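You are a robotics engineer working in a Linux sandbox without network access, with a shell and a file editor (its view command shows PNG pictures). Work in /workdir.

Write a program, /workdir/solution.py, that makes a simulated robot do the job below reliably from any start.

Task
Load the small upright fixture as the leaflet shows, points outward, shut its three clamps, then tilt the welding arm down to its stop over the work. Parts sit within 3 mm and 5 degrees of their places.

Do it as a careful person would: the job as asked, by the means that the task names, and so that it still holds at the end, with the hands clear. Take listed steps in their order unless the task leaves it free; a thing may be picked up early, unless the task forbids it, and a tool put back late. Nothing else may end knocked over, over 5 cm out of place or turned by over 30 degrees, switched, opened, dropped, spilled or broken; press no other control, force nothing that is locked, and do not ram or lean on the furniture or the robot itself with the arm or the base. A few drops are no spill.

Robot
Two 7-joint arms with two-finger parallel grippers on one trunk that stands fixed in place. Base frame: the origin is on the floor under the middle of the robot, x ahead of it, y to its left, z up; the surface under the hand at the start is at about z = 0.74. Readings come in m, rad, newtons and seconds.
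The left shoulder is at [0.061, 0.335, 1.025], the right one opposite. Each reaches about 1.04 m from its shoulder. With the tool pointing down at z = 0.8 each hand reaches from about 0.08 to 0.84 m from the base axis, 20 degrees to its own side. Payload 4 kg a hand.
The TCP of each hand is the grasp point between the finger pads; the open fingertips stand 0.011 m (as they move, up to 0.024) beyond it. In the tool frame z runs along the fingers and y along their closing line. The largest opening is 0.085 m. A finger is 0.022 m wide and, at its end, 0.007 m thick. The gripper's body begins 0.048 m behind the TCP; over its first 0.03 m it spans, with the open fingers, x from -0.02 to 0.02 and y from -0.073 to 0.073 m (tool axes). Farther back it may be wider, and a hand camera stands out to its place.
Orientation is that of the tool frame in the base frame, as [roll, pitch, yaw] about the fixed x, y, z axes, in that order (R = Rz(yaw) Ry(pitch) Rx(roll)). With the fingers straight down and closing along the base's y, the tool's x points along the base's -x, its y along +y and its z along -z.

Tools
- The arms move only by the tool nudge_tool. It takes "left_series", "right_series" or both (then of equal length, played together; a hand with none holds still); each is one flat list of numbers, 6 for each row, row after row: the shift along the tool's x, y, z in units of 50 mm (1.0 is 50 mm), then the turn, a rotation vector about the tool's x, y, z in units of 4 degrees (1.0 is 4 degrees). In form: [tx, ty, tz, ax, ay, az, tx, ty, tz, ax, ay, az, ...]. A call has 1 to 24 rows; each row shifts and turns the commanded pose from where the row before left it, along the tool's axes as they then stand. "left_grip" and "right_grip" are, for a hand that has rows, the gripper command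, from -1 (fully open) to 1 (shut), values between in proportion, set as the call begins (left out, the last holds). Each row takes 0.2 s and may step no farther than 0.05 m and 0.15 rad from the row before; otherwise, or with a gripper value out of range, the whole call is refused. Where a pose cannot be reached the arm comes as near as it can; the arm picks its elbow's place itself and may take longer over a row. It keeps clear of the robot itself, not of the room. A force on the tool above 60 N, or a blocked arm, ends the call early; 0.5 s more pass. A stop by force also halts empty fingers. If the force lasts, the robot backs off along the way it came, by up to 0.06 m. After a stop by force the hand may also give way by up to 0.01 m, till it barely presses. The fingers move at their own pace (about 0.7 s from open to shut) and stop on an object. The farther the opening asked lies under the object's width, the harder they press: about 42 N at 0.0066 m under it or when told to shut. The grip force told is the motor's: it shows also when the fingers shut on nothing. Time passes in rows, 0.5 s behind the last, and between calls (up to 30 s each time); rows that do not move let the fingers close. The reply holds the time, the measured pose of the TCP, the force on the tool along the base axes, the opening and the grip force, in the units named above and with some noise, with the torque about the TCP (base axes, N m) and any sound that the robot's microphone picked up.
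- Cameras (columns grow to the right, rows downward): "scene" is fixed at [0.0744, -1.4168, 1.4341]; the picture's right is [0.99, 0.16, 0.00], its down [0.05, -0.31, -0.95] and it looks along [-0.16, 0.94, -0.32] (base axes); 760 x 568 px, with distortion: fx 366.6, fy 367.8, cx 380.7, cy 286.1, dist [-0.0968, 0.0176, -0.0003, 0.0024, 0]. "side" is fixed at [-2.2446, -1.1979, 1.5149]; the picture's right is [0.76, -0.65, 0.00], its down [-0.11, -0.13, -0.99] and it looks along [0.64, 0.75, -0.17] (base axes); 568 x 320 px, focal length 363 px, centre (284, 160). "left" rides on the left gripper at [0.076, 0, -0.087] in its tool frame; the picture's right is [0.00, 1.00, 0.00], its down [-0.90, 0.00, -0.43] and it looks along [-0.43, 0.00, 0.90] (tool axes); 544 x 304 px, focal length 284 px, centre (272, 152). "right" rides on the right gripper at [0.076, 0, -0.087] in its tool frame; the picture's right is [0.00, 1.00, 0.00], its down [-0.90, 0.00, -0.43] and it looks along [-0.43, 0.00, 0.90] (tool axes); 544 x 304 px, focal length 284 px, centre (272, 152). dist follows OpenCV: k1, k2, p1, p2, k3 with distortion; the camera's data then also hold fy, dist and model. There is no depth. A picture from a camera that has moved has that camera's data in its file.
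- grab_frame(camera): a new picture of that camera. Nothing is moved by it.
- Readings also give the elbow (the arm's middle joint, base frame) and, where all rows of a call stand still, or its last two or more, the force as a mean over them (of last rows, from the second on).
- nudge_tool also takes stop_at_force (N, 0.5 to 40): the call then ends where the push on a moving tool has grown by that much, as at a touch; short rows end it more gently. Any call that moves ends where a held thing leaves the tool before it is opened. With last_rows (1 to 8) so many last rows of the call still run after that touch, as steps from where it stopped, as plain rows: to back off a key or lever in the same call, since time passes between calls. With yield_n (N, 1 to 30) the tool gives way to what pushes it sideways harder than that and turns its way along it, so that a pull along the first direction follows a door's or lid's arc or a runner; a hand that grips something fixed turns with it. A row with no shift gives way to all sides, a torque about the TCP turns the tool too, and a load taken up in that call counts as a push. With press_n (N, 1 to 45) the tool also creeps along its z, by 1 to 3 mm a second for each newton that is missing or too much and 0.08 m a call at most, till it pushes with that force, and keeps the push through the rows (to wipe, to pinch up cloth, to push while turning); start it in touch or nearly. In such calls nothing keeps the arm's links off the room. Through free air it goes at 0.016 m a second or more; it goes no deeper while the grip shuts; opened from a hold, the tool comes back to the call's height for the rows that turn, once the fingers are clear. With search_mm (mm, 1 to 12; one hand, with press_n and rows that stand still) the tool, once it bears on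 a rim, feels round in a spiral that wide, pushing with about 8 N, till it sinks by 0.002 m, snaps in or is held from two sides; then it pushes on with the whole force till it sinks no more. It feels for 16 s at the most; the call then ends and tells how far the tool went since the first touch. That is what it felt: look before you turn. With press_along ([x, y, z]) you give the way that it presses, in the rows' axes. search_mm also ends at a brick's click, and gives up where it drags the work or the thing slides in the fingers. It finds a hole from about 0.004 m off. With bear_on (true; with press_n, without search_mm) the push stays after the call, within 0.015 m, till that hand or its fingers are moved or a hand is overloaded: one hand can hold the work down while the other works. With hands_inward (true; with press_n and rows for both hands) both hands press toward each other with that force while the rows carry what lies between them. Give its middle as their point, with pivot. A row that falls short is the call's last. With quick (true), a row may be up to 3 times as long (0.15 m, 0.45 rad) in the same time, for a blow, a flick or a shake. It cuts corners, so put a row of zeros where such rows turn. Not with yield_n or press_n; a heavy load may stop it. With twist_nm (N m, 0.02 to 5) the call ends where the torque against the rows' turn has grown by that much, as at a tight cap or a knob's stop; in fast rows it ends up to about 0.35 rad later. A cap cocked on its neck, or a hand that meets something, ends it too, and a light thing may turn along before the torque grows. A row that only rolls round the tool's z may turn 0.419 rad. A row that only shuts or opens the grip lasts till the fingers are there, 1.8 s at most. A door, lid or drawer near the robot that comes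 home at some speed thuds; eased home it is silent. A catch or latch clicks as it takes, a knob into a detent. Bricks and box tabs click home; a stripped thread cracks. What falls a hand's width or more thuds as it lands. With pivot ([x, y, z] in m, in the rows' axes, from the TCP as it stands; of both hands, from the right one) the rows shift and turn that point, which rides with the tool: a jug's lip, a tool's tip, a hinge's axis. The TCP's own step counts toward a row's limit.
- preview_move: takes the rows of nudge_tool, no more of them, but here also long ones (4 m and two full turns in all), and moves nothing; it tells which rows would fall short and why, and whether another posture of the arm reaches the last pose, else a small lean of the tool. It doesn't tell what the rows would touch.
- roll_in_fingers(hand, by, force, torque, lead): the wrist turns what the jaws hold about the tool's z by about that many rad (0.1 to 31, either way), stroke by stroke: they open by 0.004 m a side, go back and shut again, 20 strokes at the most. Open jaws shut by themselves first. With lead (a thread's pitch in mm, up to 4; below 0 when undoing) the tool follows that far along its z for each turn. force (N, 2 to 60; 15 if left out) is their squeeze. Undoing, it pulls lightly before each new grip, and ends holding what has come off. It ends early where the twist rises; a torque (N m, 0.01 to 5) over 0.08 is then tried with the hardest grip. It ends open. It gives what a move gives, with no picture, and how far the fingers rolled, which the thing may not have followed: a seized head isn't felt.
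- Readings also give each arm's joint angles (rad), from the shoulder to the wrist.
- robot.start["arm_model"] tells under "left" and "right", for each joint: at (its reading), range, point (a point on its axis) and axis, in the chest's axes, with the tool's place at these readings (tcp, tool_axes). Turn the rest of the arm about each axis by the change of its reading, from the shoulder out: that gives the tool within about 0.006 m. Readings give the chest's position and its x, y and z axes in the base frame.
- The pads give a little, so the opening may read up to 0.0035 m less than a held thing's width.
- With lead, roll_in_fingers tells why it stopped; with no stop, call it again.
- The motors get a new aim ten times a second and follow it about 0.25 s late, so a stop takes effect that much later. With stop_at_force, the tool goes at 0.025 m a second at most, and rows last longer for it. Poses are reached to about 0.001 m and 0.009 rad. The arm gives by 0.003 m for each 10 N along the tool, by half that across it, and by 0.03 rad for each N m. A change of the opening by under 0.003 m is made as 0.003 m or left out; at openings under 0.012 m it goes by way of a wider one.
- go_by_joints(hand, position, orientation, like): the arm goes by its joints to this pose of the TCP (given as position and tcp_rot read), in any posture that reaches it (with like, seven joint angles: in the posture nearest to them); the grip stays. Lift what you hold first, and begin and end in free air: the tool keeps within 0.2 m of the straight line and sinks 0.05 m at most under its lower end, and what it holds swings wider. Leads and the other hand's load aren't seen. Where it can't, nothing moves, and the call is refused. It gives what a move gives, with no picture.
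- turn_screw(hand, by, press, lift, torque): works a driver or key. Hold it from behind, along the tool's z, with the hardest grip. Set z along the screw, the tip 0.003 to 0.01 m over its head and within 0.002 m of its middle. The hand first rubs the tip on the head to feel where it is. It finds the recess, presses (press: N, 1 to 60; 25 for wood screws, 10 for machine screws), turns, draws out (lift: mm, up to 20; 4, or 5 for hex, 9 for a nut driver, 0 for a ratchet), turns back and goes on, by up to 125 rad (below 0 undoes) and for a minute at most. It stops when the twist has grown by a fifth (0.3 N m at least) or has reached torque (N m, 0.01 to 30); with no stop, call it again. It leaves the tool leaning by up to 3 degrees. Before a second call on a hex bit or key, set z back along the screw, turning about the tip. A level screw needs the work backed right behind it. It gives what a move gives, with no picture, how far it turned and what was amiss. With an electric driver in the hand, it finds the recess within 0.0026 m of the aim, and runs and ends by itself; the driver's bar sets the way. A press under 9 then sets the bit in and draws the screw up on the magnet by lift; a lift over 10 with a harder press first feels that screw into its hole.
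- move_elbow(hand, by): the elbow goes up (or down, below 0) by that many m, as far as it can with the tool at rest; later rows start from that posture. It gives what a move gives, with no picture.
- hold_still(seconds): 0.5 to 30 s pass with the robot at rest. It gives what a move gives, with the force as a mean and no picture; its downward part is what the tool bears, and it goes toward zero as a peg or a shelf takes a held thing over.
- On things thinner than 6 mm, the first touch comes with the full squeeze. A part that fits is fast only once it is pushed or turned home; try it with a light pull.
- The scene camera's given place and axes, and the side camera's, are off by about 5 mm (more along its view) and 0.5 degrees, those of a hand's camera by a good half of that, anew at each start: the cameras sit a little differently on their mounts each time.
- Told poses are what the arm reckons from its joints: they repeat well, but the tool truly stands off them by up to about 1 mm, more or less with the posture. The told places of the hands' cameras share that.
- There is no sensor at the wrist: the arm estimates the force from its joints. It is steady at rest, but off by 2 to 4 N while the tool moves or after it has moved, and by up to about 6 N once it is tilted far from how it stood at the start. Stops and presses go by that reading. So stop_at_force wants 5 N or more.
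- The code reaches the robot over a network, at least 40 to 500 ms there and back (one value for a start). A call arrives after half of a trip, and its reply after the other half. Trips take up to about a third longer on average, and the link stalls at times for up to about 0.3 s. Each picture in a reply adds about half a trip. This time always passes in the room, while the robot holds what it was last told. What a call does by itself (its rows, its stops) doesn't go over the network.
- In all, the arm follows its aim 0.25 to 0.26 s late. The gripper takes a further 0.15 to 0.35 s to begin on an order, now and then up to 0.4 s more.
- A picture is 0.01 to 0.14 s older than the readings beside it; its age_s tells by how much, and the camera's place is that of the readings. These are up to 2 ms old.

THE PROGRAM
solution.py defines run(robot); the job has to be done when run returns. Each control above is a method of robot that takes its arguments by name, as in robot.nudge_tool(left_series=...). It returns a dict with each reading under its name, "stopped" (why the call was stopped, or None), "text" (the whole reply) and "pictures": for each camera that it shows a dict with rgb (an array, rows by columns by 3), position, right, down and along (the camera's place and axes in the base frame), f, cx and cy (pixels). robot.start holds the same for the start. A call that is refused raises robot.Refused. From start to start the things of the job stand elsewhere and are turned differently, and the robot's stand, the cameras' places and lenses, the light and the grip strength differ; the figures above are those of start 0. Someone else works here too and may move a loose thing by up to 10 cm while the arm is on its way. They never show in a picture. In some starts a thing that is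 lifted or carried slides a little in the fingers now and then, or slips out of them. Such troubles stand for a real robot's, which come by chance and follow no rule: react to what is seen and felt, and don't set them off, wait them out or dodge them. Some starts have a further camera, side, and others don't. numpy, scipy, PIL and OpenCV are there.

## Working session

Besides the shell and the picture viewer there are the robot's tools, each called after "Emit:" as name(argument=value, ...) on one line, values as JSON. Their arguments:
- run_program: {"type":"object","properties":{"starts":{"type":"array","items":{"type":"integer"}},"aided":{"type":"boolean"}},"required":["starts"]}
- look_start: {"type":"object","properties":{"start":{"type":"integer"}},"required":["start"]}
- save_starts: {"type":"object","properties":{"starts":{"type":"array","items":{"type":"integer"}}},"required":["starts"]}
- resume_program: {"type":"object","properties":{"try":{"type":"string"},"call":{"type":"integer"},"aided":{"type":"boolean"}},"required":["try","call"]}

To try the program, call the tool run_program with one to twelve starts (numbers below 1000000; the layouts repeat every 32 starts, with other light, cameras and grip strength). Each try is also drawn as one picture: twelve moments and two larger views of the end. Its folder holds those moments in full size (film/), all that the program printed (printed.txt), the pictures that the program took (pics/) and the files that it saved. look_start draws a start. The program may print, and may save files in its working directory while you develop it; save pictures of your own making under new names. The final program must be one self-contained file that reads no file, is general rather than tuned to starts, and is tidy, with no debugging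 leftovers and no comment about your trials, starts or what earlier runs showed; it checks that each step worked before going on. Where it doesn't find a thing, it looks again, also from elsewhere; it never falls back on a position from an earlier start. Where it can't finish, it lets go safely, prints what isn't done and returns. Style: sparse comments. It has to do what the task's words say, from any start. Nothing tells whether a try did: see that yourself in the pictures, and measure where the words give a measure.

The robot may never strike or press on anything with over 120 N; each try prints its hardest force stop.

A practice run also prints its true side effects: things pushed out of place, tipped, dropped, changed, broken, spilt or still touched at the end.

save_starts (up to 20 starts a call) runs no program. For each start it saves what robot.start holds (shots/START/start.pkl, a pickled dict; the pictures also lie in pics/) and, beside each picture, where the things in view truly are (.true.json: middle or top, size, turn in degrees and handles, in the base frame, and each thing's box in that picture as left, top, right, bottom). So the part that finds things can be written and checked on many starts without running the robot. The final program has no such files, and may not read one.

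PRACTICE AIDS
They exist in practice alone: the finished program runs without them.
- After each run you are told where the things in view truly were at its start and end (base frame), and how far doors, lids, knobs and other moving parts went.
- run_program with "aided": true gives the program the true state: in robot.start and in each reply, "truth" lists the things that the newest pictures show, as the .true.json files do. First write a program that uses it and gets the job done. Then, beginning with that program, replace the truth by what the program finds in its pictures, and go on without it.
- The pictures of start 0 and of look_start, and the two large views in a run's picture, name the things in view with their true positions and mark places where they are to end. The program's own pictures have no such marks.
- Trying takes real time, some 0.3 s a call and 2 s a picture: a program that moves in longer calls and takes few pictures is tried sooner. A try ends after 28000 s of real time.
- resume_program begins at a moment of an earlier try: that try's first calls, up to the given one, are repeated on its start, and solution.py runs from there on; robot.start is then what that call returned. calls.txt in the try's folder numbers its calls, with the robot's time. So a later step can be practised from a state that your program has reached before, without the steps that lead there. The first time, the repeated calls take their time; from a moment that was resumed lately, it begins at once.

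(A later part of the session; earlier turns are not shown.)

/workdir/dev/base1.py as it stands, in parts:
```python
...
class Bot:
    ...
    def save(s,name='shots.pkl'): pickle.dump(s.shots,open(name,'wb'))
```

View /tmp/end168.png

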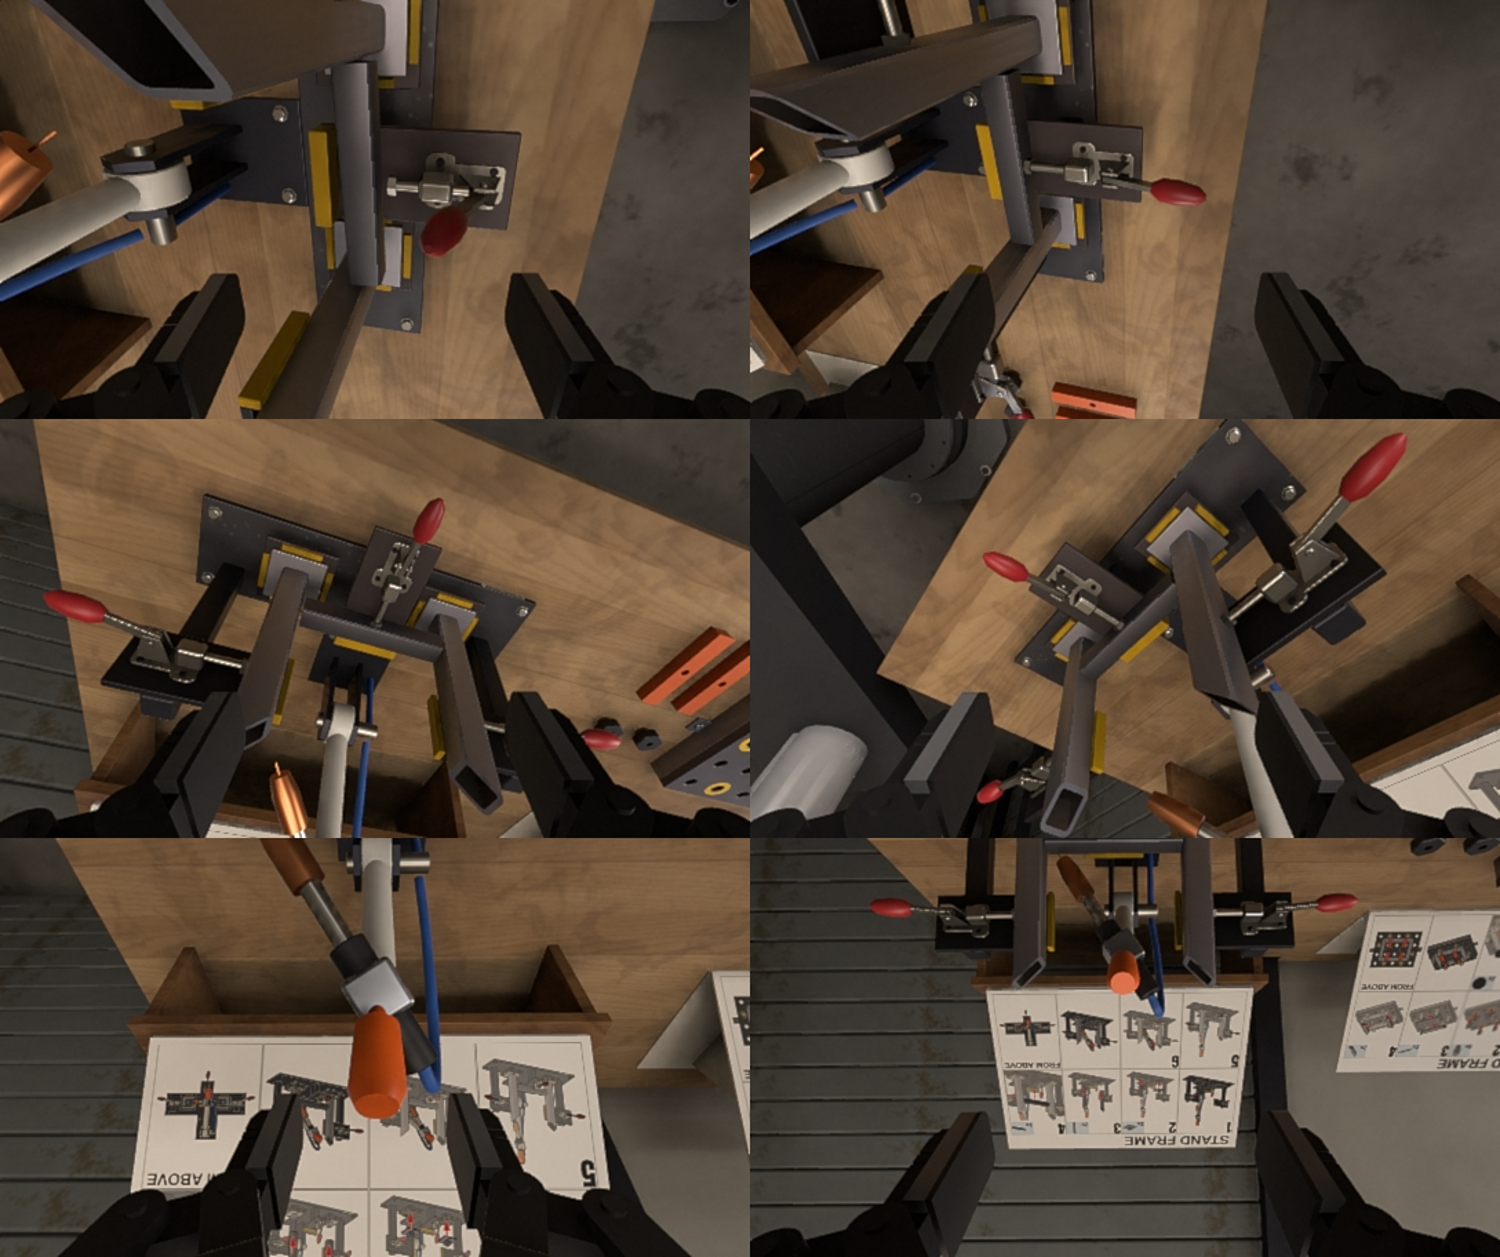

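Emit:
run_program(starts=[192,193,194,173,174,175,176,177,178,179,180,181])

```text
start 192: the program ran to its end; ended at 1146 s after 529 calls; force stops 0; side effects: none; picture: runs/038_start192/film.png
truly, at the start (base frame, m): spigot foot middle [0.288, -0.319, 0.751], turned -101.0 degrees; pointed upright middle [0.374, 0.133, 0.752], turned -88.0 degrees; spigot foot middle [0.536, -0.324, 0.751], turned 168.0 degrees; pointed upright middle [0.381, 0.19, 0.752], turned -92.0 degrees; short cross tube middle [0.31, -0.179, 0.75], turned -90.0 degrees; right fixture clamp plunger middle [0.386, -0.212, 0.892], slid to 0.0121 (shut -0.001, open 0.014); left fixture clamp lever middle [0.345, 0.039, 0.892], turned to 98.0 degrees (shut 0.0, open 98.0); left fixture clamp plunger middle [0.386, 0.023, 0.892], slid to 0.0121 (shut -0.001, open 0.014); right fixture clamp lever middle [0.345, -0.229, 0.892], turned to 98.0 degrees (shut 0.0, open 98.0); welding arm middle [0.509, -0.087, 0.932], turned to 0.0 degrees (shut 0.0, open 50.0); middle fixture clamp lever middle [0.326, -0.095, 0.862], turned to 98.0 degrees (shut 0.0, open 98.0); middle fixture clamp plunger middle [0.342, -0.095, 0.822], slid to 0.0121 (shut -0.001, open 0.014); leaflet middle [0.74, -0.098, 1.013], turned -90.0 degrees; clamp bridge middle [0.365, 0.288, 0.748], turned -90.0 degrees
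truly, at the end (base frame, m): spigot foot middle [0.385, -0.17, 0.781], turned -90.0 degrees; pointed upright middle [0.384, -0.17, 0.869], turned 90.0 degrees; spigot foot middle [0.385, -0.019, 0.781], turned 90.0 degrees; pointed upright middle [0.384, -0.02, 0.869], turned -90.0 degrees; short cross tube middle [0.382, -0.094, 0.82], turned -90.0 degrees
truly, parts that move: right fixture clamp plunger slides from -1 (shut) to 14 (open) mm: 12.1 at the start, 0 to 12.1 on the way, 0 at the end; left fixture clamp lever turns from 0 (shut) to 98 (open) degrees: 98 at the start, -0 to 98 on the way, -0 at the end; left fixture clamp plunger slides from -1 (shut) to 14 (open) mm: 12.1 at the start, 0 to 12.1 on the way, 0 at the end; right fixture clamp lever turns from 0 (shut) to 98 (open) degrees: 98 at the start, -0 to 98 on the way, -0 at the end; welding arm turns from 0 (shut) to 50 (open) degrees: 0 at the start, 0 to 50 on the way, 50 at the end; middle fixture clamp lever turns from 0 (shut) to 98 (open) degrees: 98 at the start, -0 to 98 on the way, -0 at the end; middle fixture clamp plunger slides from -1 (shut) to 14 (open) mm: 12.1 at the start, 0 to 12.1 on the way, 0 at the end
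load the right foot: the foot slipped out
load the right upright: the upright is not where it was
The fixture is loaded and clamped, the welding arm is down.

start 193: the program ran to its end; ended at 777 s after 380 calls; force stops 0; side effects: none; picture: runs/038_start193/film.png
truly, at the start (base frame, m): spigot foot middle [0.351, -0.346, 0.751], turned 37.0 degrees; pointed upright middle [0.358, 0.114, 0.752], turned -87.0 degrees; spigot foot middle [0.556, -0.221, 0.751], turned 10.0 degrees; pointed upright middle [0.366, 0.191, 0.752], turned -103.0 degrees; short cross tube middle [0.283, 0.012, 0.75], turned -98.0 degrees; left fixture clamp plunger middle [0.386, 0.023, 0.892], slid to 0.0121 (shut -0.001, open 0.014); right fixture clamp plunger middle [0.386, -0.213, 0.892], slid to 0.0121 (shut -0.001, open 0.014); left fixture clamp lever middle [0.345, 0.039, 0.892], turned to 98.0 degrees (shut 0.0, open 98.0); right fixture clamp lever middle [0.345, -0.229, 0.892], turned to 98.0 degrees (shut 0.0, open 98.0); welding arm middle [0.509, -0.087, 0.932], turned to 0.0 degrees (shut 0.0, open 50.0); middle fixture clamp lever middle [0.326, -0.095, 0.862], turned to 98.0 degrees (shut 0.0, open 98.0); middle fixture clamp plunger middle [0.342, -0.095, 0.822], slid to 0.0121 (shut -0.001, open 0.014); leaflet middle [0.744, -0.095, 1.013], turned -90.0 degrees; star nut middle [0.485, 0.28, 0.751], turned -90.0 degrees; clamp bridge middle [0.365, 0.288, 0.748], turned -90.0 degrees; star nut middle [0.485, 0.345, 0.751], turned -90.0 degrees
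truly, at the end (base frame, m): spigot foot middle [0.385, -0.02, 0.781], turned -90.0 degrees; pointed upright middle [0.384, -0.17, 0.868], turned 90.0 degrees; spigot foot middle [0.385, -0.17, 0.781], turned 90.0 degrees; pointed upright middle [0.384, -0.02, 0.868], turned -90.0 degrees; short cross tube middle [0.382, -0.094, 0.82], turned -90.0 degrees; locating peg middle [0.305, 0.735, 0.772], turned -90.0 degrees; locating peg middle [0.353, 0.735, 0.772], turned -90.0 degrees
truly, parts that move: left fixture clamp plunger slides from -1 (shut) to 14 (open) mm: 12.1 at the start, 0 to 12.1 on the way, 0 at the end; right fixture clamp plunger slides from -1 (shut) to 14 (open) mm: 12.1 at the start, 0 to 12.1 on the way, 0 at the end; left fixture clamp lever turns from 0 (shut) to 98 (open) degrees: 98 at the start, -0 to 98 on the way, -0 at the end; right fixture clamp lever turns from 0 (shut) to 98 (open) degrees: 98 at the start, -0 to 98 on the way, -0 at the end; welding arm turns from 0 (shut) to 50 (open) degrees: 0 at the start, 0 to 50 on the way, 50 at the end; middle fixture clamp lever turns from 0 (shut) to 98 (open) degrees: 98 at the start, -0 to 98 on the way, -0 at the end; middle fixture clamp plunger slides from -1 (shut) to 14 (open) mm: 12.1 at the start, 0 to 12.1 on the way, 0 at the end
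The fixture is loaded and clamped, the welding arm is down.

start 194: the program ran to its end; ended at 780 s after 409 calls; force stops 0; side effects: none; picture: runs/038_start194/film.png
truly, at the start (base frame, m): spigot foot middle [0.658, -0.472, 0.751], turned 41.0 degrees; pointed upright middle [0.624, -0.187, 0.752], turned -95.0 degrees; spigot foot middle [0.493, -0.618, 0.751], turned -136.0 degrees; pointed upright middle [0.55, -0.114, 0.752], turned -99.0 degrees; short cross tube middle [0.431, -0.392, 0.75], turned 92.0 degrees; right fixture clamp lever middle [0.496, -0.529, 0.892], turned to 98.0 degrees (shut 0.0, open 98.0); right fixture clamp plunger middle [0.536, -0.512, 0.892], slid to 0.0121 (shut -0.001, open 0.014); middle fixture clamp lever middle [0.476, -0.395, 0.862], turned to 98.0 degrees (shut 0.0, open 98.0); left fixture clamp lever middle [0.495, -0.261, 0.892], turned to 98.0 degrees (shut 0.0, open 98.0); left fixture clamp plunger middle [0.536, -0.277, 0.892], slid to 0.0121 (shut -0.001, open 0.014); welding arm middle [0.659, -0.387, 0.932], turned to 0.0 degrees (shut 0.0, open 50.0); middle fixture clamp plunger middle [0.493, -0.395, 0.822], slid to 0.0121 (shut -0.001, open 0.014); clamp bridge middle [0.515, -0.012, 0.748], turned -90.0 degrees; clamp bridge middle [0.515, 0.045, 0.748], turned -90.0 degrees; star nut middle [0.635, -0.02, 0.751], turned -90.0 degrees; star nut middle [0.635, 0.045, 0.751], turned -90.0 degrees
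truly, at the end (base frame, m): spigot foot middle [0.536, -0.319, 0.781], turned -90.0 degrees; pointed upright middle [0.534, -0.47, 0.869], turned 90.0 degrees; spigot foot middle [0.535, -0.47, 0.781], turned -180.0 degrees; pointed upright middle [0.535, -0.319, 0.869], turned -90.0 degrees; short cross tube middle [0.532, -0.394, 0.82], turned 90.0 degrees; right fixture clamp lever middle [0.521, -0.581, 0.892], turned to -0.0 degrees (shut 0.0, open 98.0)
truly, parts that move: right fixture clamp lever turns from 0 (shut) to 98 (open) degrees: 98 at the start, -0 to 98 on the way, -0 at the end; right fixture clamp plunger slides from -1 (shut) to 14 (open) mm: 12.1 at the start, 0 to 12.1 on the way, 0 at the end; middle fixture clamp lever turns from 0 (shut) to 98 (open) degrees: 98 at the start, -0 to 98 on the way, -0 at the end; left fixture clamp lever turns from 0 (shut) to 98 (open) degrees: 98 at the start, -0 to 98 on the way, -0 at the end; left fixture clamp plunger slides from -1 (shut) to 14 (open) mm: 12.1 at the start, 0 to 12.1 on the way, 0 at the end; welding arm turns from 0 (shut) to 50 (open) degrees: 0 at the start, 0 to 50 on the way, 50 at the end; middle fixture clamp plunger slides from -1 (shut) to 14 (open) mm: 12.1 at the start, 0 to 12.1 on the way, 0 at the end
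The fixture is loaded and clamped, the welding arm is down.

start 173: the program ran to its end; ended at 805 s after 359 calls; force stops 0; side effects: none; picture: runs/038_start173/film.png
truly, at the start (base frame, m): spigot foot middle [0.325, -0.124, 0.751], turned 79.0 degrees; pointed upright middle [0.504, 0.179, 0.752], turned -93.0 degrees; spigot foot middle [0.374, -0.26, 0.751], turned -85.0 degrees; pointed upright middle [0.466, 0.234, 0.752], turned -92.0 degrees; short cross tube middle [0.341, 0.083, 0.75], turned -108.0 degrees; left fixture clamp lever middle [0.395, 0.089, 0.892], turned to 98.0 degrees (shut 0.0, open 98.0); left fixture clamp plunger middle [0.436, 0.073, 0.892], slid to 0.0121 (shut -0.001, open 0.014); right fixture clamp lever middle [0.395, -0.179, 0.892], turned to 98.0 degrees (shut 0.0, open 98.0); right fixture clamp plunger middle [0.436, -0.163, 0.892], slid to 0.0121 (shut -0.001, open 0.014); welding arm middle [0.559, -0.037, 0.932], turned to 0.0 degrees (shut 0.0, open 50.0); middle fixture clamp lever middle [0.376, -0.045, 0.862], turned to 98.0 degrees (shut 0.0, open 98.0); middle fixture clamp plunger middle [0.392, -0.045, 0.822], slid to 0.0121 (shut -0.001, open 0.014); clamp bridge middle [0.415, 0.338, 0.748], turned -90.0 degrees; star nut middle [0.535, 0.33, 0.751], turned -90.0 degrees; leaflet middle [0.783, -0.049, 1.013], turned -91.0 degrees
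truly, at the end (base frame, m): spigot foot middle [0.435, 0.03, 0.781], turned 90.0 degrees; pointed upright middle [0.435, -0.12, 0.869], turned 90.0 degrees; spigot foot middle [0.435, -0.12, 0.781], turned -90.0 degrees; pointed upright middle [0.435, 0.03, 0.868], turned -90.0 degrees; short cross tube middle [0.432, -0.046, 0.82], turned -90.0 degrees
truly, parts that move: left fixture clamp lever turns from 0 (shut) to 98 (open) degrees: 98 at the start, -0 to 98 on the way, -0 at the end; left fixture clamp plunger slides from -1 (shut) to 14 (open) mm: 12.1 at the start, 0 to 12.1 on the way, 0 at the end; right fixture clamp lever turns from 0 (shut) to 98 (open) degrees: 98 at the start, -0 to 98 on the way, -0 at the end; right fixture clamp plunger slides from -1 (shut) to 14 (open) mm: 12.1 at the start, 0 to 12.1 on the way, 0 at the end; welding arm turns from 0 (shut) to 50 (open) degrees: 0 at the start, 0 to 50 on the way, 50 at the end; middle fixture clamp lever turns from 0 (shut) to 98 (open) degrees: 98 at the start, -0 to 98 on the way, -0 at the end; middle fixture clamp plunger slides from -1 (shut) to 14 (open) mm: 12.1 at the start, 0 to 12.1 on the way, 0 at the end
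load the right foot: the foot is not where it was
The fixture is loaded and clamped, the welding arm is down.

start 174: the program ran to its end; ended at 814 s after 363 calls; force stops 0; side effects: none; picture: runs/038_start174/film.png
truly, at the start (base frame, m): spigot foot middle [0.51, -0.276, 0.751], turned -16.0 degrees; pointed upright middle [0.543, 0.177, 0.752], turned -89.0 degrees; spigot foot middle [0.665, -0.108, 0.751], turned 6.0 degrees; pointed upright middle [0.564, 0.256, 0.752], turned -83.0 degrees; short cross tube middle [0.394, -0.251, 0.75], turned 92.0 degrees; left fixture clamp lever middle [0.445, 0.089, 0.892], turned to 98.0 degrees (shut 0.0, open 98.0); right fixture clamp lever middle [0.445, -0.179, 0.892], turned to 98.0 degrees (shut 0.0, open 98.0); left fixture clamp plunger middle [0.486, 0.073, 0.892], slid to 0.0121 (shut -0.001, open 0.014); right fixture clamp plunger middle [0.486, -0.162, 0.892], slid to 0.0121 (shut -0.001, open 0.014); middle fixture clamp lever middle [0.426, -0.045, 0.862], turned to 98.0 degrees (shut 0.0, open 98.0); welding arm middle [0.609, -0.037, 0.932], turned to 0.0 degrees (shut 0.0, open 50.0); middle fixture clamp plunger middle [0.442, -0.045, 0.822], slid to 0.0121 (shut -0.001, open 0.014); clamp bridge middle [0.465, 0.338, 0.748], turned -90.0 degrees; star nut middle [0.585, 0.33, 0.751], turned -90.0 degrees; clamp bridge middle [0.465, 0.395, 0.748], turned -90.0 degrees; star nut middle [0.585, 0.395, 0.751], turned -90.0 degrees
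truly, at the end (base frame, m): spigot foot middle [0.485, -0.12, 0.781], turned 0.0 degrees; pointed upright middle [0.484, -0.12, 0.869], turned 90.0 degrees; spigot foot middle [0.485, 0.031, 0.781], turned -90.0 degrees; pointed upright middle [0.485, 0.03, 0.869], turned -90.0 degrees; short cross tube middle [0.482, -0.044, 0.82], turned 90.0 degrees
truly, parts that move: left fixture clamp lever turns from 0 (shut) to 98 (open) degrees: 98 at the start, -0 to 98 on the way, -0 at the end; right fixture clamp lever turns from 0 (shut) to 98 (open) degrees: 98 at the start, -0 to 98 on the way, -0 at the end; left fixture clamp plunger slides from -1 (shut) to 14 (open) mm: 12.1 at the start, 0 to 12.1 on the way, 0 at the end; right fixture clamp plunger slides from -1 (shut) to 14 (open) mm: 12.1 at the start, 0 to 12.1 on the way, 0 at the end; middle fixture clamp lever turns from 0 (shut) to 98 (open) degrees: 98 at the start, -0 to 98 on the way, -0 at the end; welding arm turns from 0 (shut) to 50 (open) degrees: 0 at the start, 0 to 50 on the way, 50 at the end; middle fixture clamp plunger slides from -1 (shut) to 14 (open) mm: 12.1 at the start, 0 to 12.2 on the way, 0 at the end
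The fixture is loaded and clamped, the welding arm is down.

start 175: the program ran to its end; ended at 905 s after 431 calls; force stops 0; side effects: none; picture: runs/038_start175/film.png
truly, at the start (base frame, m): spigot foot middle [0.33, -0.252, 0.751], turned 68.0 degrees; pointed upright middle [0.422, 0.071, 0.752], turned -79.0 degrees; spigot foot middle [0.346, -0.363, 0.751], turned -150.0 degrees; pointed upright middle [0.499, 0.168, 0.752], turned -101.0 degrees; short cross tube middle [0.326, -0.093, 0.75], turned 72.0 degrees; left fixture clamp lever middle [0.395, -0.011, 0.892], turned to 98.0 degrees (shut 0.0, open 98.0); right fixture clamp lever middle [0.395, -0.279, 0.892], turned to 98.0 degrees (shut 0.0, open 98.0); right fixture clamp plunger middle [0.436, -0.262, 0.892], slid to 0.0121 (shut -0.001, open 0.014); left fixture clamp plunger middle [0.436, -0.027, 0.892], slid to 0.0121 (shut -0.001, open 0.014); welding arm middle [0.559, -0.137, 0.932], turned to 0.0 degrees (shut 0.0, open 50.0); middle fixture clamp lever middle [0.376, -0.145, 0.862], turned to 98.0 degrees (shut 0.0, open 98.0); middle fixture clamp plunger middle [0.392, -0.145, 0.822], slid to 0.0121 (shut -0.001, open 0.014); clamp bridge middle [0.415, 0.238, 0.748], turned -90.0 degrees
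truly, at the end (base frame, m): spigot foot middle [0.435, -0.22, 0.781], turned 0.0 degrees; pointed upright middle [0.434, -0.22, 0.869], turned 90.0 degrees; spigot foot middle [0.435, -0.069, 0.781], turned -90.0 degrees; pointed upright middle [0.435, -0.07, 0.869], turned -90.0 degrees; short cross tube middle [0.432, -0.145, 0.82], turned 90.0 degrees; locating peg middle [0.355, 0.685, 0.772], turned -90.0 degrees
truly, parts that move: left fixture clamp lever turns from 0 (shut) to 98 (open) degrees: 98 at the start, -0 to 98 on the way, -0 at the end; right fixture clamp lever turns from 0 (shut) to 98 (open) degrees: 98 at the start, -0 to 98 on the way, -0 at the end; right fixture clamp plunger slides from -1 (shut) to 14 (open) mm: 12.1 at the start, 0 to 12.1 on the way, 0 at the end; left fixture clamp plunger slides from -1 (shut) to 14 (open) mm: 12.1 at the start, 0 to 12.1 on the way, 0 at the end; welding arm turns from 0 (shut) to 50 (open) degrees: 0 at the start, 0 to 50 on the way, 50 at the end; middle fixture clamp lever turns from 0 (shut) to 98 (open) degrees: 98 at the start, -0 to 98 on the way, -0 at the end; middle fixture clamp plunger slides from -1 (shut) to 14 (open) mm: 12.1 at the start, 0 to 12.1 on the way, 0 at the end
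load the right foot: the foot is not where it was
load the right foot: the foot slipped out
load the cross tube: the cross tube slipped out
The fixture is loaded and clamped, the welding arm is down.

start 176: the program ran to its end; ended at 781 s after 353 calls; force stops 0; side effects: none; picture: runs/038_start176/film.png
truly, at the start (base frame, m): spigot foot middle [0.441, -0.262, 0.751], turned -131.0 degrees; pointed upright middle [0.569, 0.153, 0.752], turned -100.0 degrees; spigot foot middle [0.616, -0.237, 0.751], turned 112.0 degrees; pointed upright middle [0.516, 0.244, 0.752], turned -81.0 degrees; short cross tube middle [0.374, 0.033, 0.75], turned 107.0 degrees; right fixture clamp lever middle [0.445, -0.179, 0.892], turned to 98.0 degrees (shut 0.0, open 98.0); right fixture clamp plunger middle [0.486, -0.162, 0.892], slid to 0.0121 (shut -0.001, open 0.014); left fixture clamp lever middle [0.445, 0.089, 0.892], turned to 98.0 degrees (shut 0.0, open 98.0); left fixture clamp plunger middle [0.486, 0.073, 0.892], slid to 0.0121 (shut -0.001, open 0.014); middle fixture clamp lever middle [0.426, -0.045, 0.862], turned to 98.0 degrees (shut 0.0, open 98.0); welding arm middle [0.609, -0.037, 0.932], turned to 0.0 degrees (shut 0.0, open 50.0); middle fixture clamp plunger middle [0.442, -0.045, 0.822], slid to 0.0121 (shut -0.001, open 0.014); clamp bridge middle [0.465, 0.338, 0.748], turned -90.0 degrees
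truly, at the end (base frame, m): spigot foot middle [0.485, -0.12, 0.781], turned -90.0 degrees; pointed upright middle [0.485, -0.12, 0.868], turned 90.0 degrees; spigot foot middle [0.485, 0.031, 0.781], turned 0.0 degrees; pointed upright middle [0.485, 0.03, 0.869], turned -91.0 degrees; short cross tube middle [0.482, -0.045, 0.82], turned 90.0 degrees
truly, parts that move: right fixture clamp lever turns from 0 (shut) to 98 (open) degrees: 98 at the start, -0 to 98 on the way, -0 at the end; right fixture clamp plunger slides from -1 (shut) to 14 (open) mm: 12.1 at the start, 0 to 12.1 on the way, 0 at the end; left fixture clamp lever turns from 0 (shut) to 98 (open) degrees: 98 at the start, -0 to 98 on the way, -0 at the end; left fixture clamp plunger slides from -1 (shut) to 14 (open) mm: 12.1 at the start, 0 to 12.1 on the way, 0 at the end; middle fixture clamp lever turns from 0 (shut) to 98 (open) degrees: 98 at the start, -0 to 98 on the way, -0 at the end; welding arm turns from 0 (shut) to 50 (open) degrees: 0 at the start, 0 to 50 on the way, 50 at the end; middle fixture clamp plunger slides from -1 (shut) to 14 (open) mm: 12.1 at the start, 0 to 12.1 on the way, 0 at the end
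The fixture is loaded and clamped, the welding arm is down.

start 177: the program ran to its end; ended at 906 s after 446 calls; force stops 0; side effects: none; picture: runs/038_start177/film.png
truly, at the start (base frame, m): spigot foot middle [0.429, -0.237, 0.751], turned 160.0 degrees; pointed upright middle [0.543, 0.16, 0.752], turned -84.0 degrees; spigot foot middle [0.686, -0.286, 0.751], turned -19.0 degrees; pointed upright middle [0.629, 0.245, 0.752], turned -93.0 degrees; short cross tube middle [0.41, 0.05, 0.75], turned 91.0 degrees; right fixture clamp lever middle [0.495, -0.179, 0.892], turned to 98.0 degrees (shut 0.0, open 98.0); right fixture clamp plunger middle [0.536, -0.162, 0.892], slid to 0.0121 (shut -0.001, open 0.014); left fixture clamp lever middle [0.495, 0.089, 0.892], turned to 98.0 degrees (shut 0.0, open 98.0); middle fixture clamp lever middle [0.476, -0.045, 0.862], turned to 98.0 degrees (shut 0.0, open 98.0); left fixture clamp plunger middle [0.536, 0.073, 0.892], slid to 0.0121 (shut -0.001, open 0.014); middle fixture clamp plunger middle [0.492, -0.045, 0.822], slid to 0.0121 (shut -0.001, open 0.014); welding arm middle [0.659, -0.037, 0.932], turned to 0.0 degrees (shut 0.0, open 50.0); clamp bridge middle [0.515, 0.338, 0.748], turned -90.0 degrees; clamp bridge middle [0.515, 0.395, 0.748], turned -90.0 degrees; star nut middle [0.635, 0.33, 0.751], turned -90.0 degrees
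truly, at the end (base frame, m): spigot foot middle [0.535, -0.12, 0.781], turned -180.0 degrees; pointed upright middle [0.534, -0.12, 0.869], turned 90.0 degrees; spigot foot middle [0.535, 0.031, 0.781], turned 0.0 degrees; pointed upright middle [0.534, 0.031, 0.869], turned -90.0 degrees; short cross tube middle [0.532, -0.044, 0.82], turned 90.0 degrees
truly, parts that move: right fixture clamp lever turns from 0 (shut) to 98 (open) degrees: 98 at the start, -0 to 98 on the way, -0 at the end; right fixture clamp plunger slides from -1 (shut) to 14 (open) mm: 12.1 at the start, 0 to 12.1 on the way, 0 at the end; left fixture clamp lever turns from 0 (shut) to 98 (open) degrees: 98 at the start, -0 to 98 on the way, -0 at the end; middle fixture clamp lever turns from 0 (shut) to 98 (open) degrees: 98 at the start, -0 to 98 on the way, -0 at the end; left fixture clamp plunger slides from -1 (shut) to 14 (open) mm: 12.1 at the start, 0 to 12.1 on the way, 0 at the end; middle fixture clamp plunger slides from -1 (shut) to 14 (open) mm: 12.1 at the start, 0 to 12.1 on the way, 0 at the end; welding arm turns from 0 (shut) to 50 (open) degrees: 0 at the start, 0 to 50 on the way, 50 at the end
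load the cross tube: the cross tube is not where it was
The fixture is loaded and clamped, the welding arm is down.

start 178: the program ran to its end; ended at 973 s after 438 calls; force stops 0; side effects: none; picture: runs/038_start178/film.png
truly, at the start (base frame, m): spigot foot middle [0.695, -0.543, 0.751], turned -105.0 degrees; pointed upright middle [0.605, -0.133, 0.752], turned -76.0 degrees; spigot foot middle [0.478, -0.532, 0.751], turned 23.0 degrees; pointed upright middle [0.602, -0.037, 0.752], turned -85.0 degrees; short cross tube middle [0.483, -0.34, 0.75], turned -114.0 degrees; right fixture clamp lever middle [0.546, -0.479, 0.892], turned to 98.0 degrees (shut 0.0, open 98.0); right fixture clamp plunger middle [0.586, -0.462, 0.892], slid to 0.0121 (shut -0.001, open 0.014); middle fixture clamp lever middle [0.526, -0.345, 0.862], turned to 98.0 degrees (shut 0.0, open 98.0); left fixture clamp lever middle [0.545, -0.211, 0.892], turned to 98.0 degrees (shut 0.0, open 98.0); middle fixture clamp plunger middle [0.543, -0.345, 0.822], slid to 0.0121 (shut -0.001, open 0.014); left fixture clamp plunger middle [0.586, -0.227, 0.892], slid to 0.0121 (shut -0.001, open 0.014); welding arm middle [0.709, -0.337, 0.932], turned to 0.0 degrees (shut 0.0, open 50.0); clamp bridge middle [0.565, 0.038, 0.748], turned -90.0 degrees; clamp bridge middle [0.565, 0.095, 0.748], turned -90.0 degrees
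truly, at the end (base frame, m): spigot foot middle [0.585, -0.27, 0.781], turned -90.0 degrees; pointed upright middle [0.585, -0.42, 0.869], turned 90.0 degrees; spigot foot middle [0.585, -0.42, 0.781], turned 90.0 degrees; pointed upright middle [0.585, -0.27, 0.868], turned -90.0 degrees; short cross tube middle [0.582, -0.345, 0.82], turned -90.0 degrees
truly, parts that move: right fixture clamp lever turns from 0 (shut) to 98 (open) degrees: 98 at the start, -0 to 98 on the way, -0 at the end; right fixture clamp plunger slides from -1 (shut) to 14 (open) mm: 12.1 at the start, 0 to 12.1 on the way, 0 at the end; middle fixture clamp lever turns from 0 (shut) to 98 (open) degrees: 98 at the start, -0 to 98 on the way, -0 at the end; left fixture clamp lever turns from 0 (shut) to 98 (open) degrees: 98 at the start, -0 to 98 on the way, -0 at the end; middle fixture clamp plunger slides from -1 (shut) to 14 (open) mm: 12.1 at the start, 0 to 12.1 on the way, 0 at the end; left fixture clamp plunger slides from -1 (shut) to 14 (open) mm: 12.1 at the start, 0 to 12.1 on the way, 0 at the end; welding arm turns from 0 (shut) to 50 (open) degrees: 0 at the start, 0 to 50 on the way, 50 at the end
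load the right foot: the foot slipped out
load the left foot: the foot slipped out
The fixture is loaded and clamped, the welding arm is down.

start 179: the program ran to its end; ended at 837 s after 393 calls; force stops 0; side effects: none; picture: runs/038_start179/film.png
truly, at the start (base frame, m): spigot foot middle [0.431, -0.248, 0.751], turned -125.0 degrees; pointed upright middle [0.504, 0.12, 0.752], turned -78.0 degrees; spigot foot middle [0.646, -0.313, 0.751], turned 20.0 degrees; pointed upright middle [0.565, 0.206, 0.752], turned -81.0 degrees; short cross tube middle [0.422, -0.121, 0.75], turned 106.0 degrees; right fixture clamp lever middle [0.495, -0.229, 0.892], turned to 98.0 degrees (shut 0.0, open 98.0); left fixture clamp lever middle [0.495, 0.039, 0.892], turned to 98.0 degrees (shut 0.0, open 98.0); right fixture clamp plunger middle [0.536, -0.212, 0.892], slid to 0.0121 (shut -0.001, open 0.014); left fixture clamp plunger middle [0.536, 0.023, 0.892], slid to 0.0121 (shut -0.001, open 0.014); middle fixture clamp lever middle [0.476, -0.095, 0.862], turned to 98.0 degrees (shut 0.0, open 98.0); middle fixture clamp plunger middle [0.492, -0.095, 0.822], slid to 0.0121 (shut -0.001, open 0.014); welding arm middle [0.659, -0.087, 0.932], turned to 0.0 degrees (shut 0.0, open 50.0); clamp bridge middle [0.515, 0.288, 0.748], turned -90.0 degrees; star nut middle [0.635, 0.28, 0.751], turned -90.0 degrees; clamp bridge middle [0.515, 0.345, 0.748], turned -90.0 degrees
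truly, at the end (base frame, m): spigot foot middle [0.535, -0.17, 0.781], turned -90.0 degrees; pointed upright middle [0.535, -0.17, 0.869], turned 90.0 degrees; spigot foot middle [0.535, -0.019, 0.781], turned 0.0 degrees; pointed upright middle [0.535, -0.02, 0.869], turned -91.0 degrees; short cross tube middle [0.532, -0.095, 0.82], turned 90.0 degrees
truly, parts that move: right fixture clamp lever turns from 0 (shut) to 98 (open) degrees: 98 at the start, -0 to 98 on the way, -0 at the end; left fixture clamp lever turns from 0 (shut) to 98 (open) degrees: 98 at the start, -0 to 98 on the way, -0 at the end; right fixture clamp plunger slides from -1 (shut) to 14 (open) mm: 12.1 at the start, 0 to 12.1 on the way, 0 at the end; left fixture clamp plunger slides from -1 (shut) to 14 (open) mm: 12.1 at the start, 0 to 12.1 on the way, 0 at the end; middle fixture clamp lever turns from 0 (shut) to 98 (open) degrees: 98 at the start, -0 to 98 on the way, -0 at the end; middle fixture clamp plunger slides from -1 (shut) to 14 (open) mm: 12.1 at the start, 0 to 12.1 on the way, 0 at the end; welding arm turns from 0 (shut) to 50 (open) degrees: 0 at the start, 0 to 50 on the way, 50 at the end
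The fixture is loaded and clamped, the welding arm is down.

start 180: the program ran to its end; ended at 805 s after 358 calls; force stops 0; side effects: none; picture: runs/038_start180/film.png
truly, at the start (base frame, m): spigot foot middle [0.749, -0.245, 0.751], turned 120.0 degrees; pointed upright middle [0.555, 0.192, 0.752], turned -93.0 degrees; spigot foot middle [0.485, -0.287, 0.751], turned -20.0 degrees; pointed upright middle [0.567, 0.25, 0.752], turned -85.0 degrees; short cross tube middle [0.498, 0.039, 0.75], turned -106.0 degrees; left fixture clamp lever middle [0.545, 0.089, 0.892], turned to 98.0 degrees (shut 0.0, open 98.0); left fixture clamp plunger middle [0.586, 0.073, 0.892], slid to 0.0121 (shut -0.001, open 0.014); right fixture clamp lever middle [0.545, -0.179, 0.892], turned to 98.0 degrees (shut 0.0, open 98.0); middle fixture clamp lever middle [0.526, -0.045, 0.862], turned to 98.0 degrees (shut 0.0, open 98.0); right fixture clamp plunger middle [0.586, -0.162, 0.892], slid to 0.0121 (shut -0.001, open 0.014); middle fixture clamp plunger middle [0.542, -0.045, 0.822], slid to 0.0121 (shut -0.001, open 0.014); welding arm middle [0.709, -0.037, 0.932], turned to 0.0 degrees (shut 0.0, open 50.0); clamp bridge middle [0.565, 0.338, 0.748], turned -90.0 degrees; clamp bridge middle [0.565, 0.395, 0.748], turned -90.0 degrees; star nut middle [0.685, 0.33, 0.751], turned -90.0 degrees
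truly, at the end (base frame, m): spigot foot middle [0.585, 0.03, 0.781], turned 90.0 degrees; pointed upright middle [0.585, -0.12, 0.869], turned 91.0 degrees; spigot foot middle [0.585, -0.12, 0.781], turned 0.0 degrees; pointed upright middle [0.585, 0.03, 0.868], turned -90.0 degrees; short cross tube middle [0.582, -0.044, 0.82], turned -90.0 degrees
truly, parts that move: left fixture clamp lever turns from 0 (shut) to 98 (open) degrees: 98 at the start, -0 to 98 on the way, -0 at the end; left fixture clamp plunger slides from -1 (shut) to 14 (open) mm: 12.1 at the start, 0 to 12.1 on the way, 0 at the end; right fixture clamp lever turns from 0 (shut) to 98 (open) degrees: 98 at the start, -0 to 98 on the way, -0 at the end; middle fixture clamp lever turns from 0 (shut) to 98 (open) degrees: 98 at the start, -0 to 98 on the way, -0 at the end; right fixture clamp plunger slides from -1 (shut) to 14 (open) mm: 12.1 at the start, 0 to 12.1 on the way, 0 at the end; middle fixture clamp plunger slides from -1 (shut) to 14 (open) mm: 12.1 at the start, 0 to 12.1 on the way, 0 at the end; welding arm turns from 0 (shut) to 50 (open) degrees: 0 at the start, 0 to 50 on the way, 50 at the end
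load the cross tube: the cross tube is not where it was
The fixture is loaded and clamped, the welding arm is down.

start 181: the program ran to its end; ended at 981 s after 452 calls; force stops 0; side effects: none; picture: runs/038_start181/film.png
truly, at the start (base frame, m): spigot foot middle [0.426, -0.327, 0.751], turned -144.0 degrees; pointed upright middle [0.465, 0.126, 0.752], turned -90.0 degrees; spigot foot middle [0.583, -0.31, 0.751], turned 67.0 degrees; pointed upright middle [0.44, 0.19, 0.752], turned -96.0 degrees; short cross tube middle [0.374, -0.04, 0.75], turned -66.0 degrees; right fixture clamp lever middle [0.445, -0.229, 0.892], turned to 98.0 degrees (shut 0.0, open 98.0); right fixture clamp plunger middle [0.486, -0.212, 0.892], slid to 0.0121 (shut -0.001, open 0.014); left fixture clamp lever middle [0.445, 0.039, 0.892], turned to 98.0 degrees (shut 0.0, open 98.0); left fixture clamp plunger middle [0.486, 0.023, 0.892], slid to 0.0121 (shut -0.001, open 0.014); middle fixture clamp lever middle [0.426, -0.095, 0.862], turned to 98.0 degrees (shut 0.0, open 98.0); welding arm middle [0.609, -0.087, 0.932], turned to 0.0 degrees (shut 0.0, open 50.0); middle fixture clamp plunger middle [0.442, -0.095, 0.822], slid to 0.0121 (shut -0.001, open 0.014); clamp bridge middle [0.465, 0.288, 0.748], turned -90.0 degrees; star nut middle [0.585, 0.28, 0.751], turned -90.0 degrees; clamp bridge middle [0.465, 0.345, 0.748], turned -90.0 degrees; star nut middle [0.585, 0.345, 0.751], turned -90.0 degrees
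truly, at the end (base frame, m): spigot foot middle [0.485, -0.17, 0.781], turned -90.0 degrees; pointed upright middle [0.484, -0.17, 0.868], turned 90.0 degrees; spigot foot middle [0.485, -0.019, 0.781], turned 0.0 degrees; pointed upright middle [0.485, -0.02, 0.869], turned -90.0 degrees; short cross tube middle [0.482, -0.095, 0.82], turned -90.0 degrees
truly, parts that move: right fixture clamp lever turns from 0 (shut) to 98 (open) degrees: 98 at the start, -0 to 98 on the way, -0 at the end; right fixture clamp plunger slides from -1 (shut) to 14 (open) mm: 12.1 at the start, 0 to 12.1 on the way, 0 at the end; left fixture clamp lever turns from 0 (shut) to 98 (open) degrees: 98 at the start, -0 to 98 on the way, -0 at the end; left fixture clamp plunger slides from -1 (shut) to 14 (open) mm: 12.1 at the start, 0 to 12.1 on the way, 0 at the end; middle fixture clamp lever turns from 0 (shut) to 98 (open) degrees: 98 at the start, -0 to 98 on the way, -0 at the end; welding arm turns from 0 (shut) to 50 (open) degrees: 0 at the start, 0 to 50 on the way, 50 at the end; middle fixture clamp plunger slides from -1 (shut) to 14 (open) mm: 12.1 at the start, 0 to 12.1 on the way, 0 at the end
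load the cross tube: the cross tube slipped out
load the cross tube: the cross tube slipped out
The fixture is loaded and clamped, the welding arm is down.
```

```bash
cd /workdir && cmp solution.py dev/final_v9.py && head -32 solution.py && grep -n '#' solution.py | cut -c1-170 && grep -n -i -E 'truth|open\(|pickle|log\(|debug|start ?[0-9]|\.tag' solution.py
```

```text
"""Loads the upright fixture, shuts its clamps and tilts the welding arm down.

Lengths are in mm, angles in degrees, poses are 4 x 4 matrices. The world frame is the fixture's:
origin on the bench between the nests, x toward the welding arm, y to the left, z up.
"""
import heapq
import itertools
import math
from collections import Counter, namedtuple
from contextlib import contextmanager, suppress
from copy import copy
from dataclasses import dataclass, replace
from functools import cached_property, lru_cache, partial

import cv2
import numpy as np
from numpy.linalg import inv, norm
from scipy.spatial import ConvexHull
from scipy.spatial.transform import Rotation


class Setback(Exception):
    """A step did not work out; the job goes on from what a new look shows."""


class Lost(Setback):
    """A part is not where it was thought to be."""

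    def __init__(self, part, how='is not where it was'):
        super().__init__(f'the {part.kind.name} {how}')
        self.part = part

42:SETBACKS = (Setback, ValueError, IndexError)  # the latter two come of a fit or a search with nothing to work on
45:# ---------------------------------------------------------------- geometry
181:# ---------------------------------------------------------------- the hand
216:# ---------------------------------------------------------------- the fixture
288:# ---------------------------------------------------------------- the parts
429:# ---------------------------------------------------------------- the arms
654:# ---------------------------------------------------------------- pictures
907:# ---------------------------------------------------------------- getting about
1248:# ---------------------------------------------------------------- finding things
1579:        except Missing:  # it may lie where it has pushed another away
1674:# ---------------------------------------------------------------- moving parts
1685:    slack: float = 30.  # how far above its release a part may bear on something
1686:    play: float = 3.  # how far from its pose along x it may stand before it is clamped
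1687:    skew: float = 6.  # how far it may seem turned from its pose
1688:    spread: float = 14.  # how far the fingers open
1689:    lean: float = 95.  # how far the hand may lean from the vertical
1690:    tries: tuple = ((0, 0), (0, 0), (0, 1.3), (0, -1.3), (1.3, 0), (-1.3, 0))  # offsets at which it is lowered in turn
1723:    # The hand only fits between the uprights leaning toward the robot, so the tube is set down on its near edge.
2096:            if not place.name:  # it bears on the bench, so it has slid that far
2135:# ---------------------------------------------------------------- the job
665:        r, g, b = np.moveaxis(np.log(cv2.GaussianBlur(rgb, (0, 0), 0.8) + 6), 2, 0)
```

```bash
cd /workdir && sed -n 216,287p solution.py | cut -c1-150 | head -50; ls start0/pics; python - <<'E'
import glob,json
f=sorted(glob.glob('shots/0/pics/*.true.json'))
print(f)
for g in f[:1]:
    print(json.dumps(json.load(open(g)))[:900])
E
for d in runs/037_* runs/038_*; do cat $d/printed.txt; done | sed 's/^[^:]*: //' | sort | uniq -c
```

```text
# ---------------------------------------------------------------- the fixture

MIRROR = np.diag([1., -1, 1, 1])
NEST_Y, NEST_Z = 75.2, 29.8


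def both(boxes):
    return list(boxes) + [MIRROR @ b for b in boxes]


BARS = both([shift(y=NEST_Y) @ turn(z=a) @ box(26.2, 32.2, -18, 18, NEST_Z, 33.2) for a in (0, 90, 180, 270)])
STOPS = both([box(9, 18.9, 57.3, 62.35, 124.5, 178.8)]) + [box(8.4, 18.3, -27.9, 27.9, 69, 84.5)]
PLATES = both([box(-32, 32, NEST_Y - 32, NEST_Y + 32, 25, NEST_Z), box(13.6, 19, 57.4, 167.7, 124.5, 178.4),
               box(19.9, 40.7, 125.2, 145.05, 6.7, 178.3)]) + [
    box(-39.7, 54.9, -169.9, 169.9, 0, 6.7), box(-89.6, 19, -27.5, 27.5, 64, 69),
    box(56, 155.3, -30.1, 54.8, 0, 5.9)]
FITTINGS = both([box(-8, 14, 114, 158, 143, 161), box(10, 14, 114, 130, 136, 168), box(-4, 6, 99, 114, 147, 157),
                 box(-12, 12, NEST_Y - 12, NEST_Y + 12, 6.7, 25)]) + [
    box(-84, -41, -9, 9, 69, 92), box(-56, -41, -16, 16, 69, 73), box(-41, -23.5, -5, 5, 77, 87),
    box(-46, -20, -12, 12, 6.7, 64), box(105, 145, -14, 44, 5.9, 102)]
FIXTURE = np.array(BARS + STOPS + PLATES + FITTINGS)
FIXTURE_EDGES = box_edges(BARS + STOPS + PLATES)
BENCH = box(-900, 900, -1200, 1200, -100, 0)
BENCH_TOP = (-159, 420, -303, 470)
BEYOND = box(-200, 250, 480, 900, 0, 100)
LEAFLETS = np.array([box(253, 600, -232, 232, 118, 136), rod((280, 0, 130), (466, 0, 409), 16, 224),
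                     box(270, 900, 250, 1200, 0, 330), *both([box(253, 600, 208, 227, 0, 120)])])


def on_bench(points):
    return ((points[..., :2] > BENCH_TOP[::2]) & (points[..., :2] < BENCH_TOP[1::2])).all(-1)


def brink(points):
    """How far points lie from the bench's open edges."""
    return (points[..., :2] - BENCH_TOP[::2]).min(-1)


class Lever:
    """A handle that swings about the z axis of its hinge; its x axis points to the grip when it is open."""

    def __init__(self, name, colour, hinge, radius, travel, boxes):
        self.name, self.colour, self.hinge, self.radius, self.travel = name, colour, hinge, radius, travel
        self.shape, self.angle, self.home = np.array(boxes), 0., False

    def pose(self, angle):
        return self.hinge @ turn(z=angle)

    def grip(self, angle):
        return carry(self.pose(angle), (self.radius, 0, 0))
000_left.json
000_left.png
000_right.json
000_right.png
000_scene.json
000_scene.png
000_side.json
000_side.png
['shots/0/pics/000_left.true.json', 'shots/0/pics/000_right.true.json', 'shots/0/pics/000_scene.true.json', 'shots/0/pics/000_side.true.json']
{"time_s": 0.0, "things": [{"name": "spigot foot", "centre": [0.288, -0.319, 0.751], "size": [0.05, 0.05, 0.022], "yaw": -101.0, "tilt": 0, "foot_top_z": [0.74, 0.762]}, {"name": "pointed upright", "centre": [0.374, 0.133, 0.752], "size": [0.025, 0.025, 0.185], "yaw": -88.0, "tilt": 90, "foot_top_z": [0.74, 0.765], "box": [282, 0, 299, 83]}, {"name": "spigot foot", "centre": [0.536, -0.324, 0.751], "size": [0.05, 0.05, 0.022], "yaw": 168.0, "tilt": 0, "foot_top_z": [0.74, 0.762], "box": [12, 105, 43, 136]}, {"name": "pointed upright", "centre": [0.381, 0.19, 0.752], "size": [0.025, 0.025, 0.185], "yaw": -92.0, "tilt": 90, "foot_top_z": [0.74, 0.765], "box": [314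, 0, 340, 88]}, {"name": "short cross tube", "centre": [0.31, -0.179, 0.75], "size": [0.124, 0.02, 0.02], "yaw": -90.0, "tilt": 0, "foot_top_z": [0.74, 0.76]}, {"name": "right fixture clamp plunger", "centre": [0.386, -0.212, 0.89
     24 The fixture is loaded and clamped, the welding arm is down.
      4 the cross tube is not where it was
      3 the cross tube slipped out
      4 the foot is not where it was
      5 the foot slipped out
      2 the upright is not where it was
```

```bash
cd /workdir && python - <<'E'
import glob
from PIL import Image
fs=sorted(glob.glob('runs/038_start181/pics/*.png'))[-6:]
im=Image.new('RGB',(544*2,304*2))
for k,f in enumerate([fs[1],fs[2],fs[3],fs[5]]): im.paste(Image.open(f).convert('RGB'),(544*(k%2),304*(k//2)))
im.resize((1632,912),Image.LANCZOS).save('/tmp/end181.png')
E
```

```text
(no output)
```

View /tmp/end181.png

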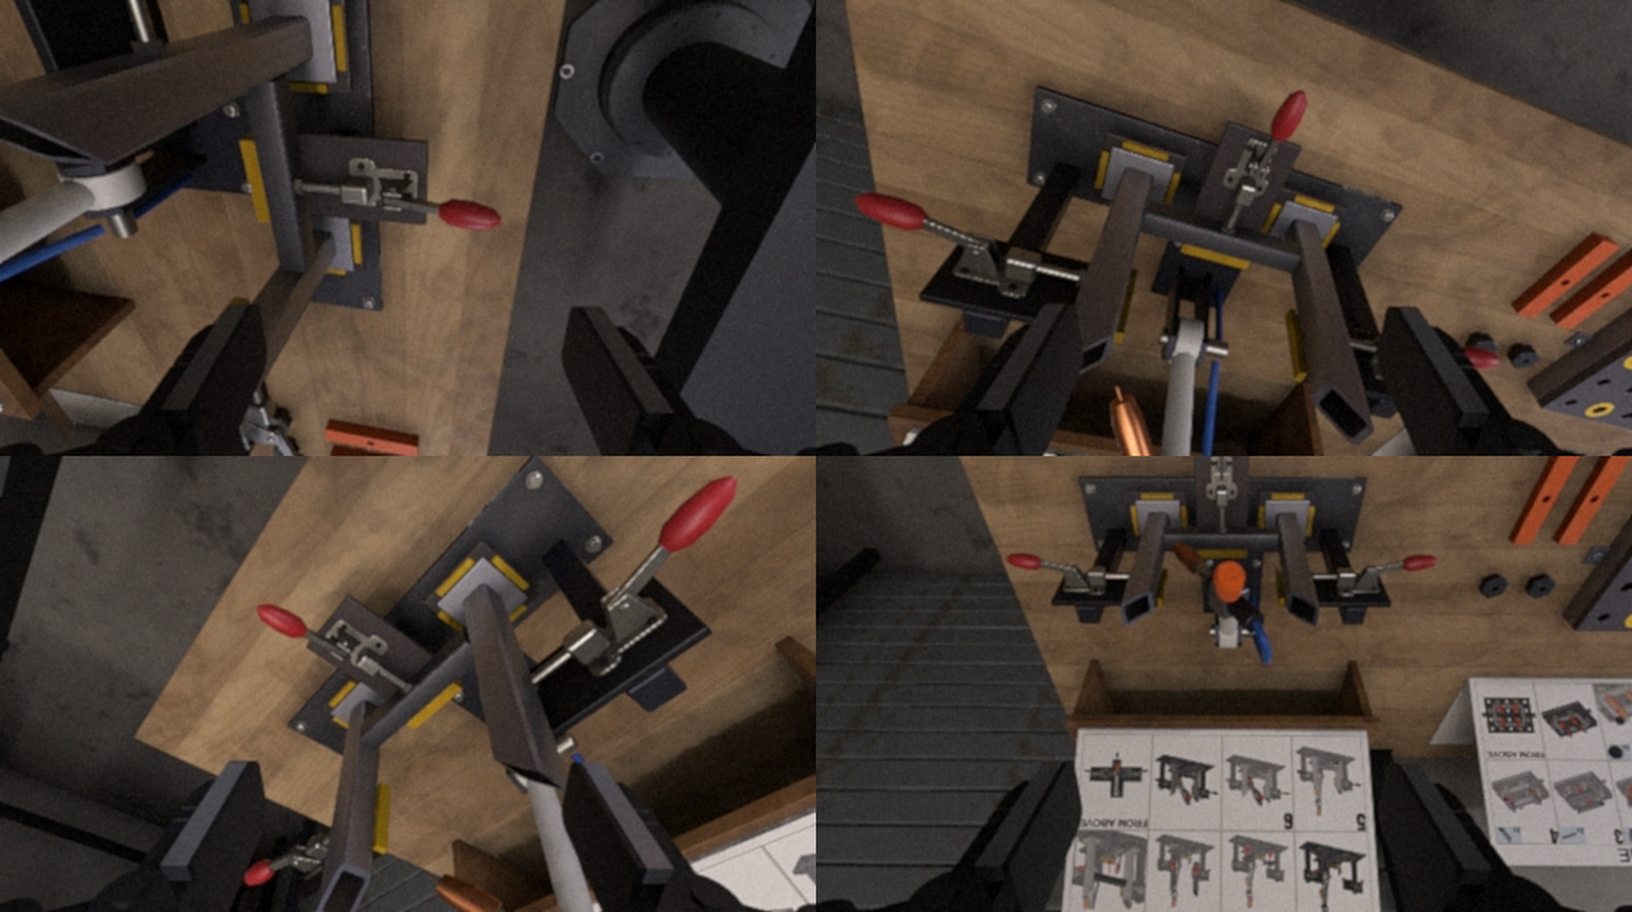

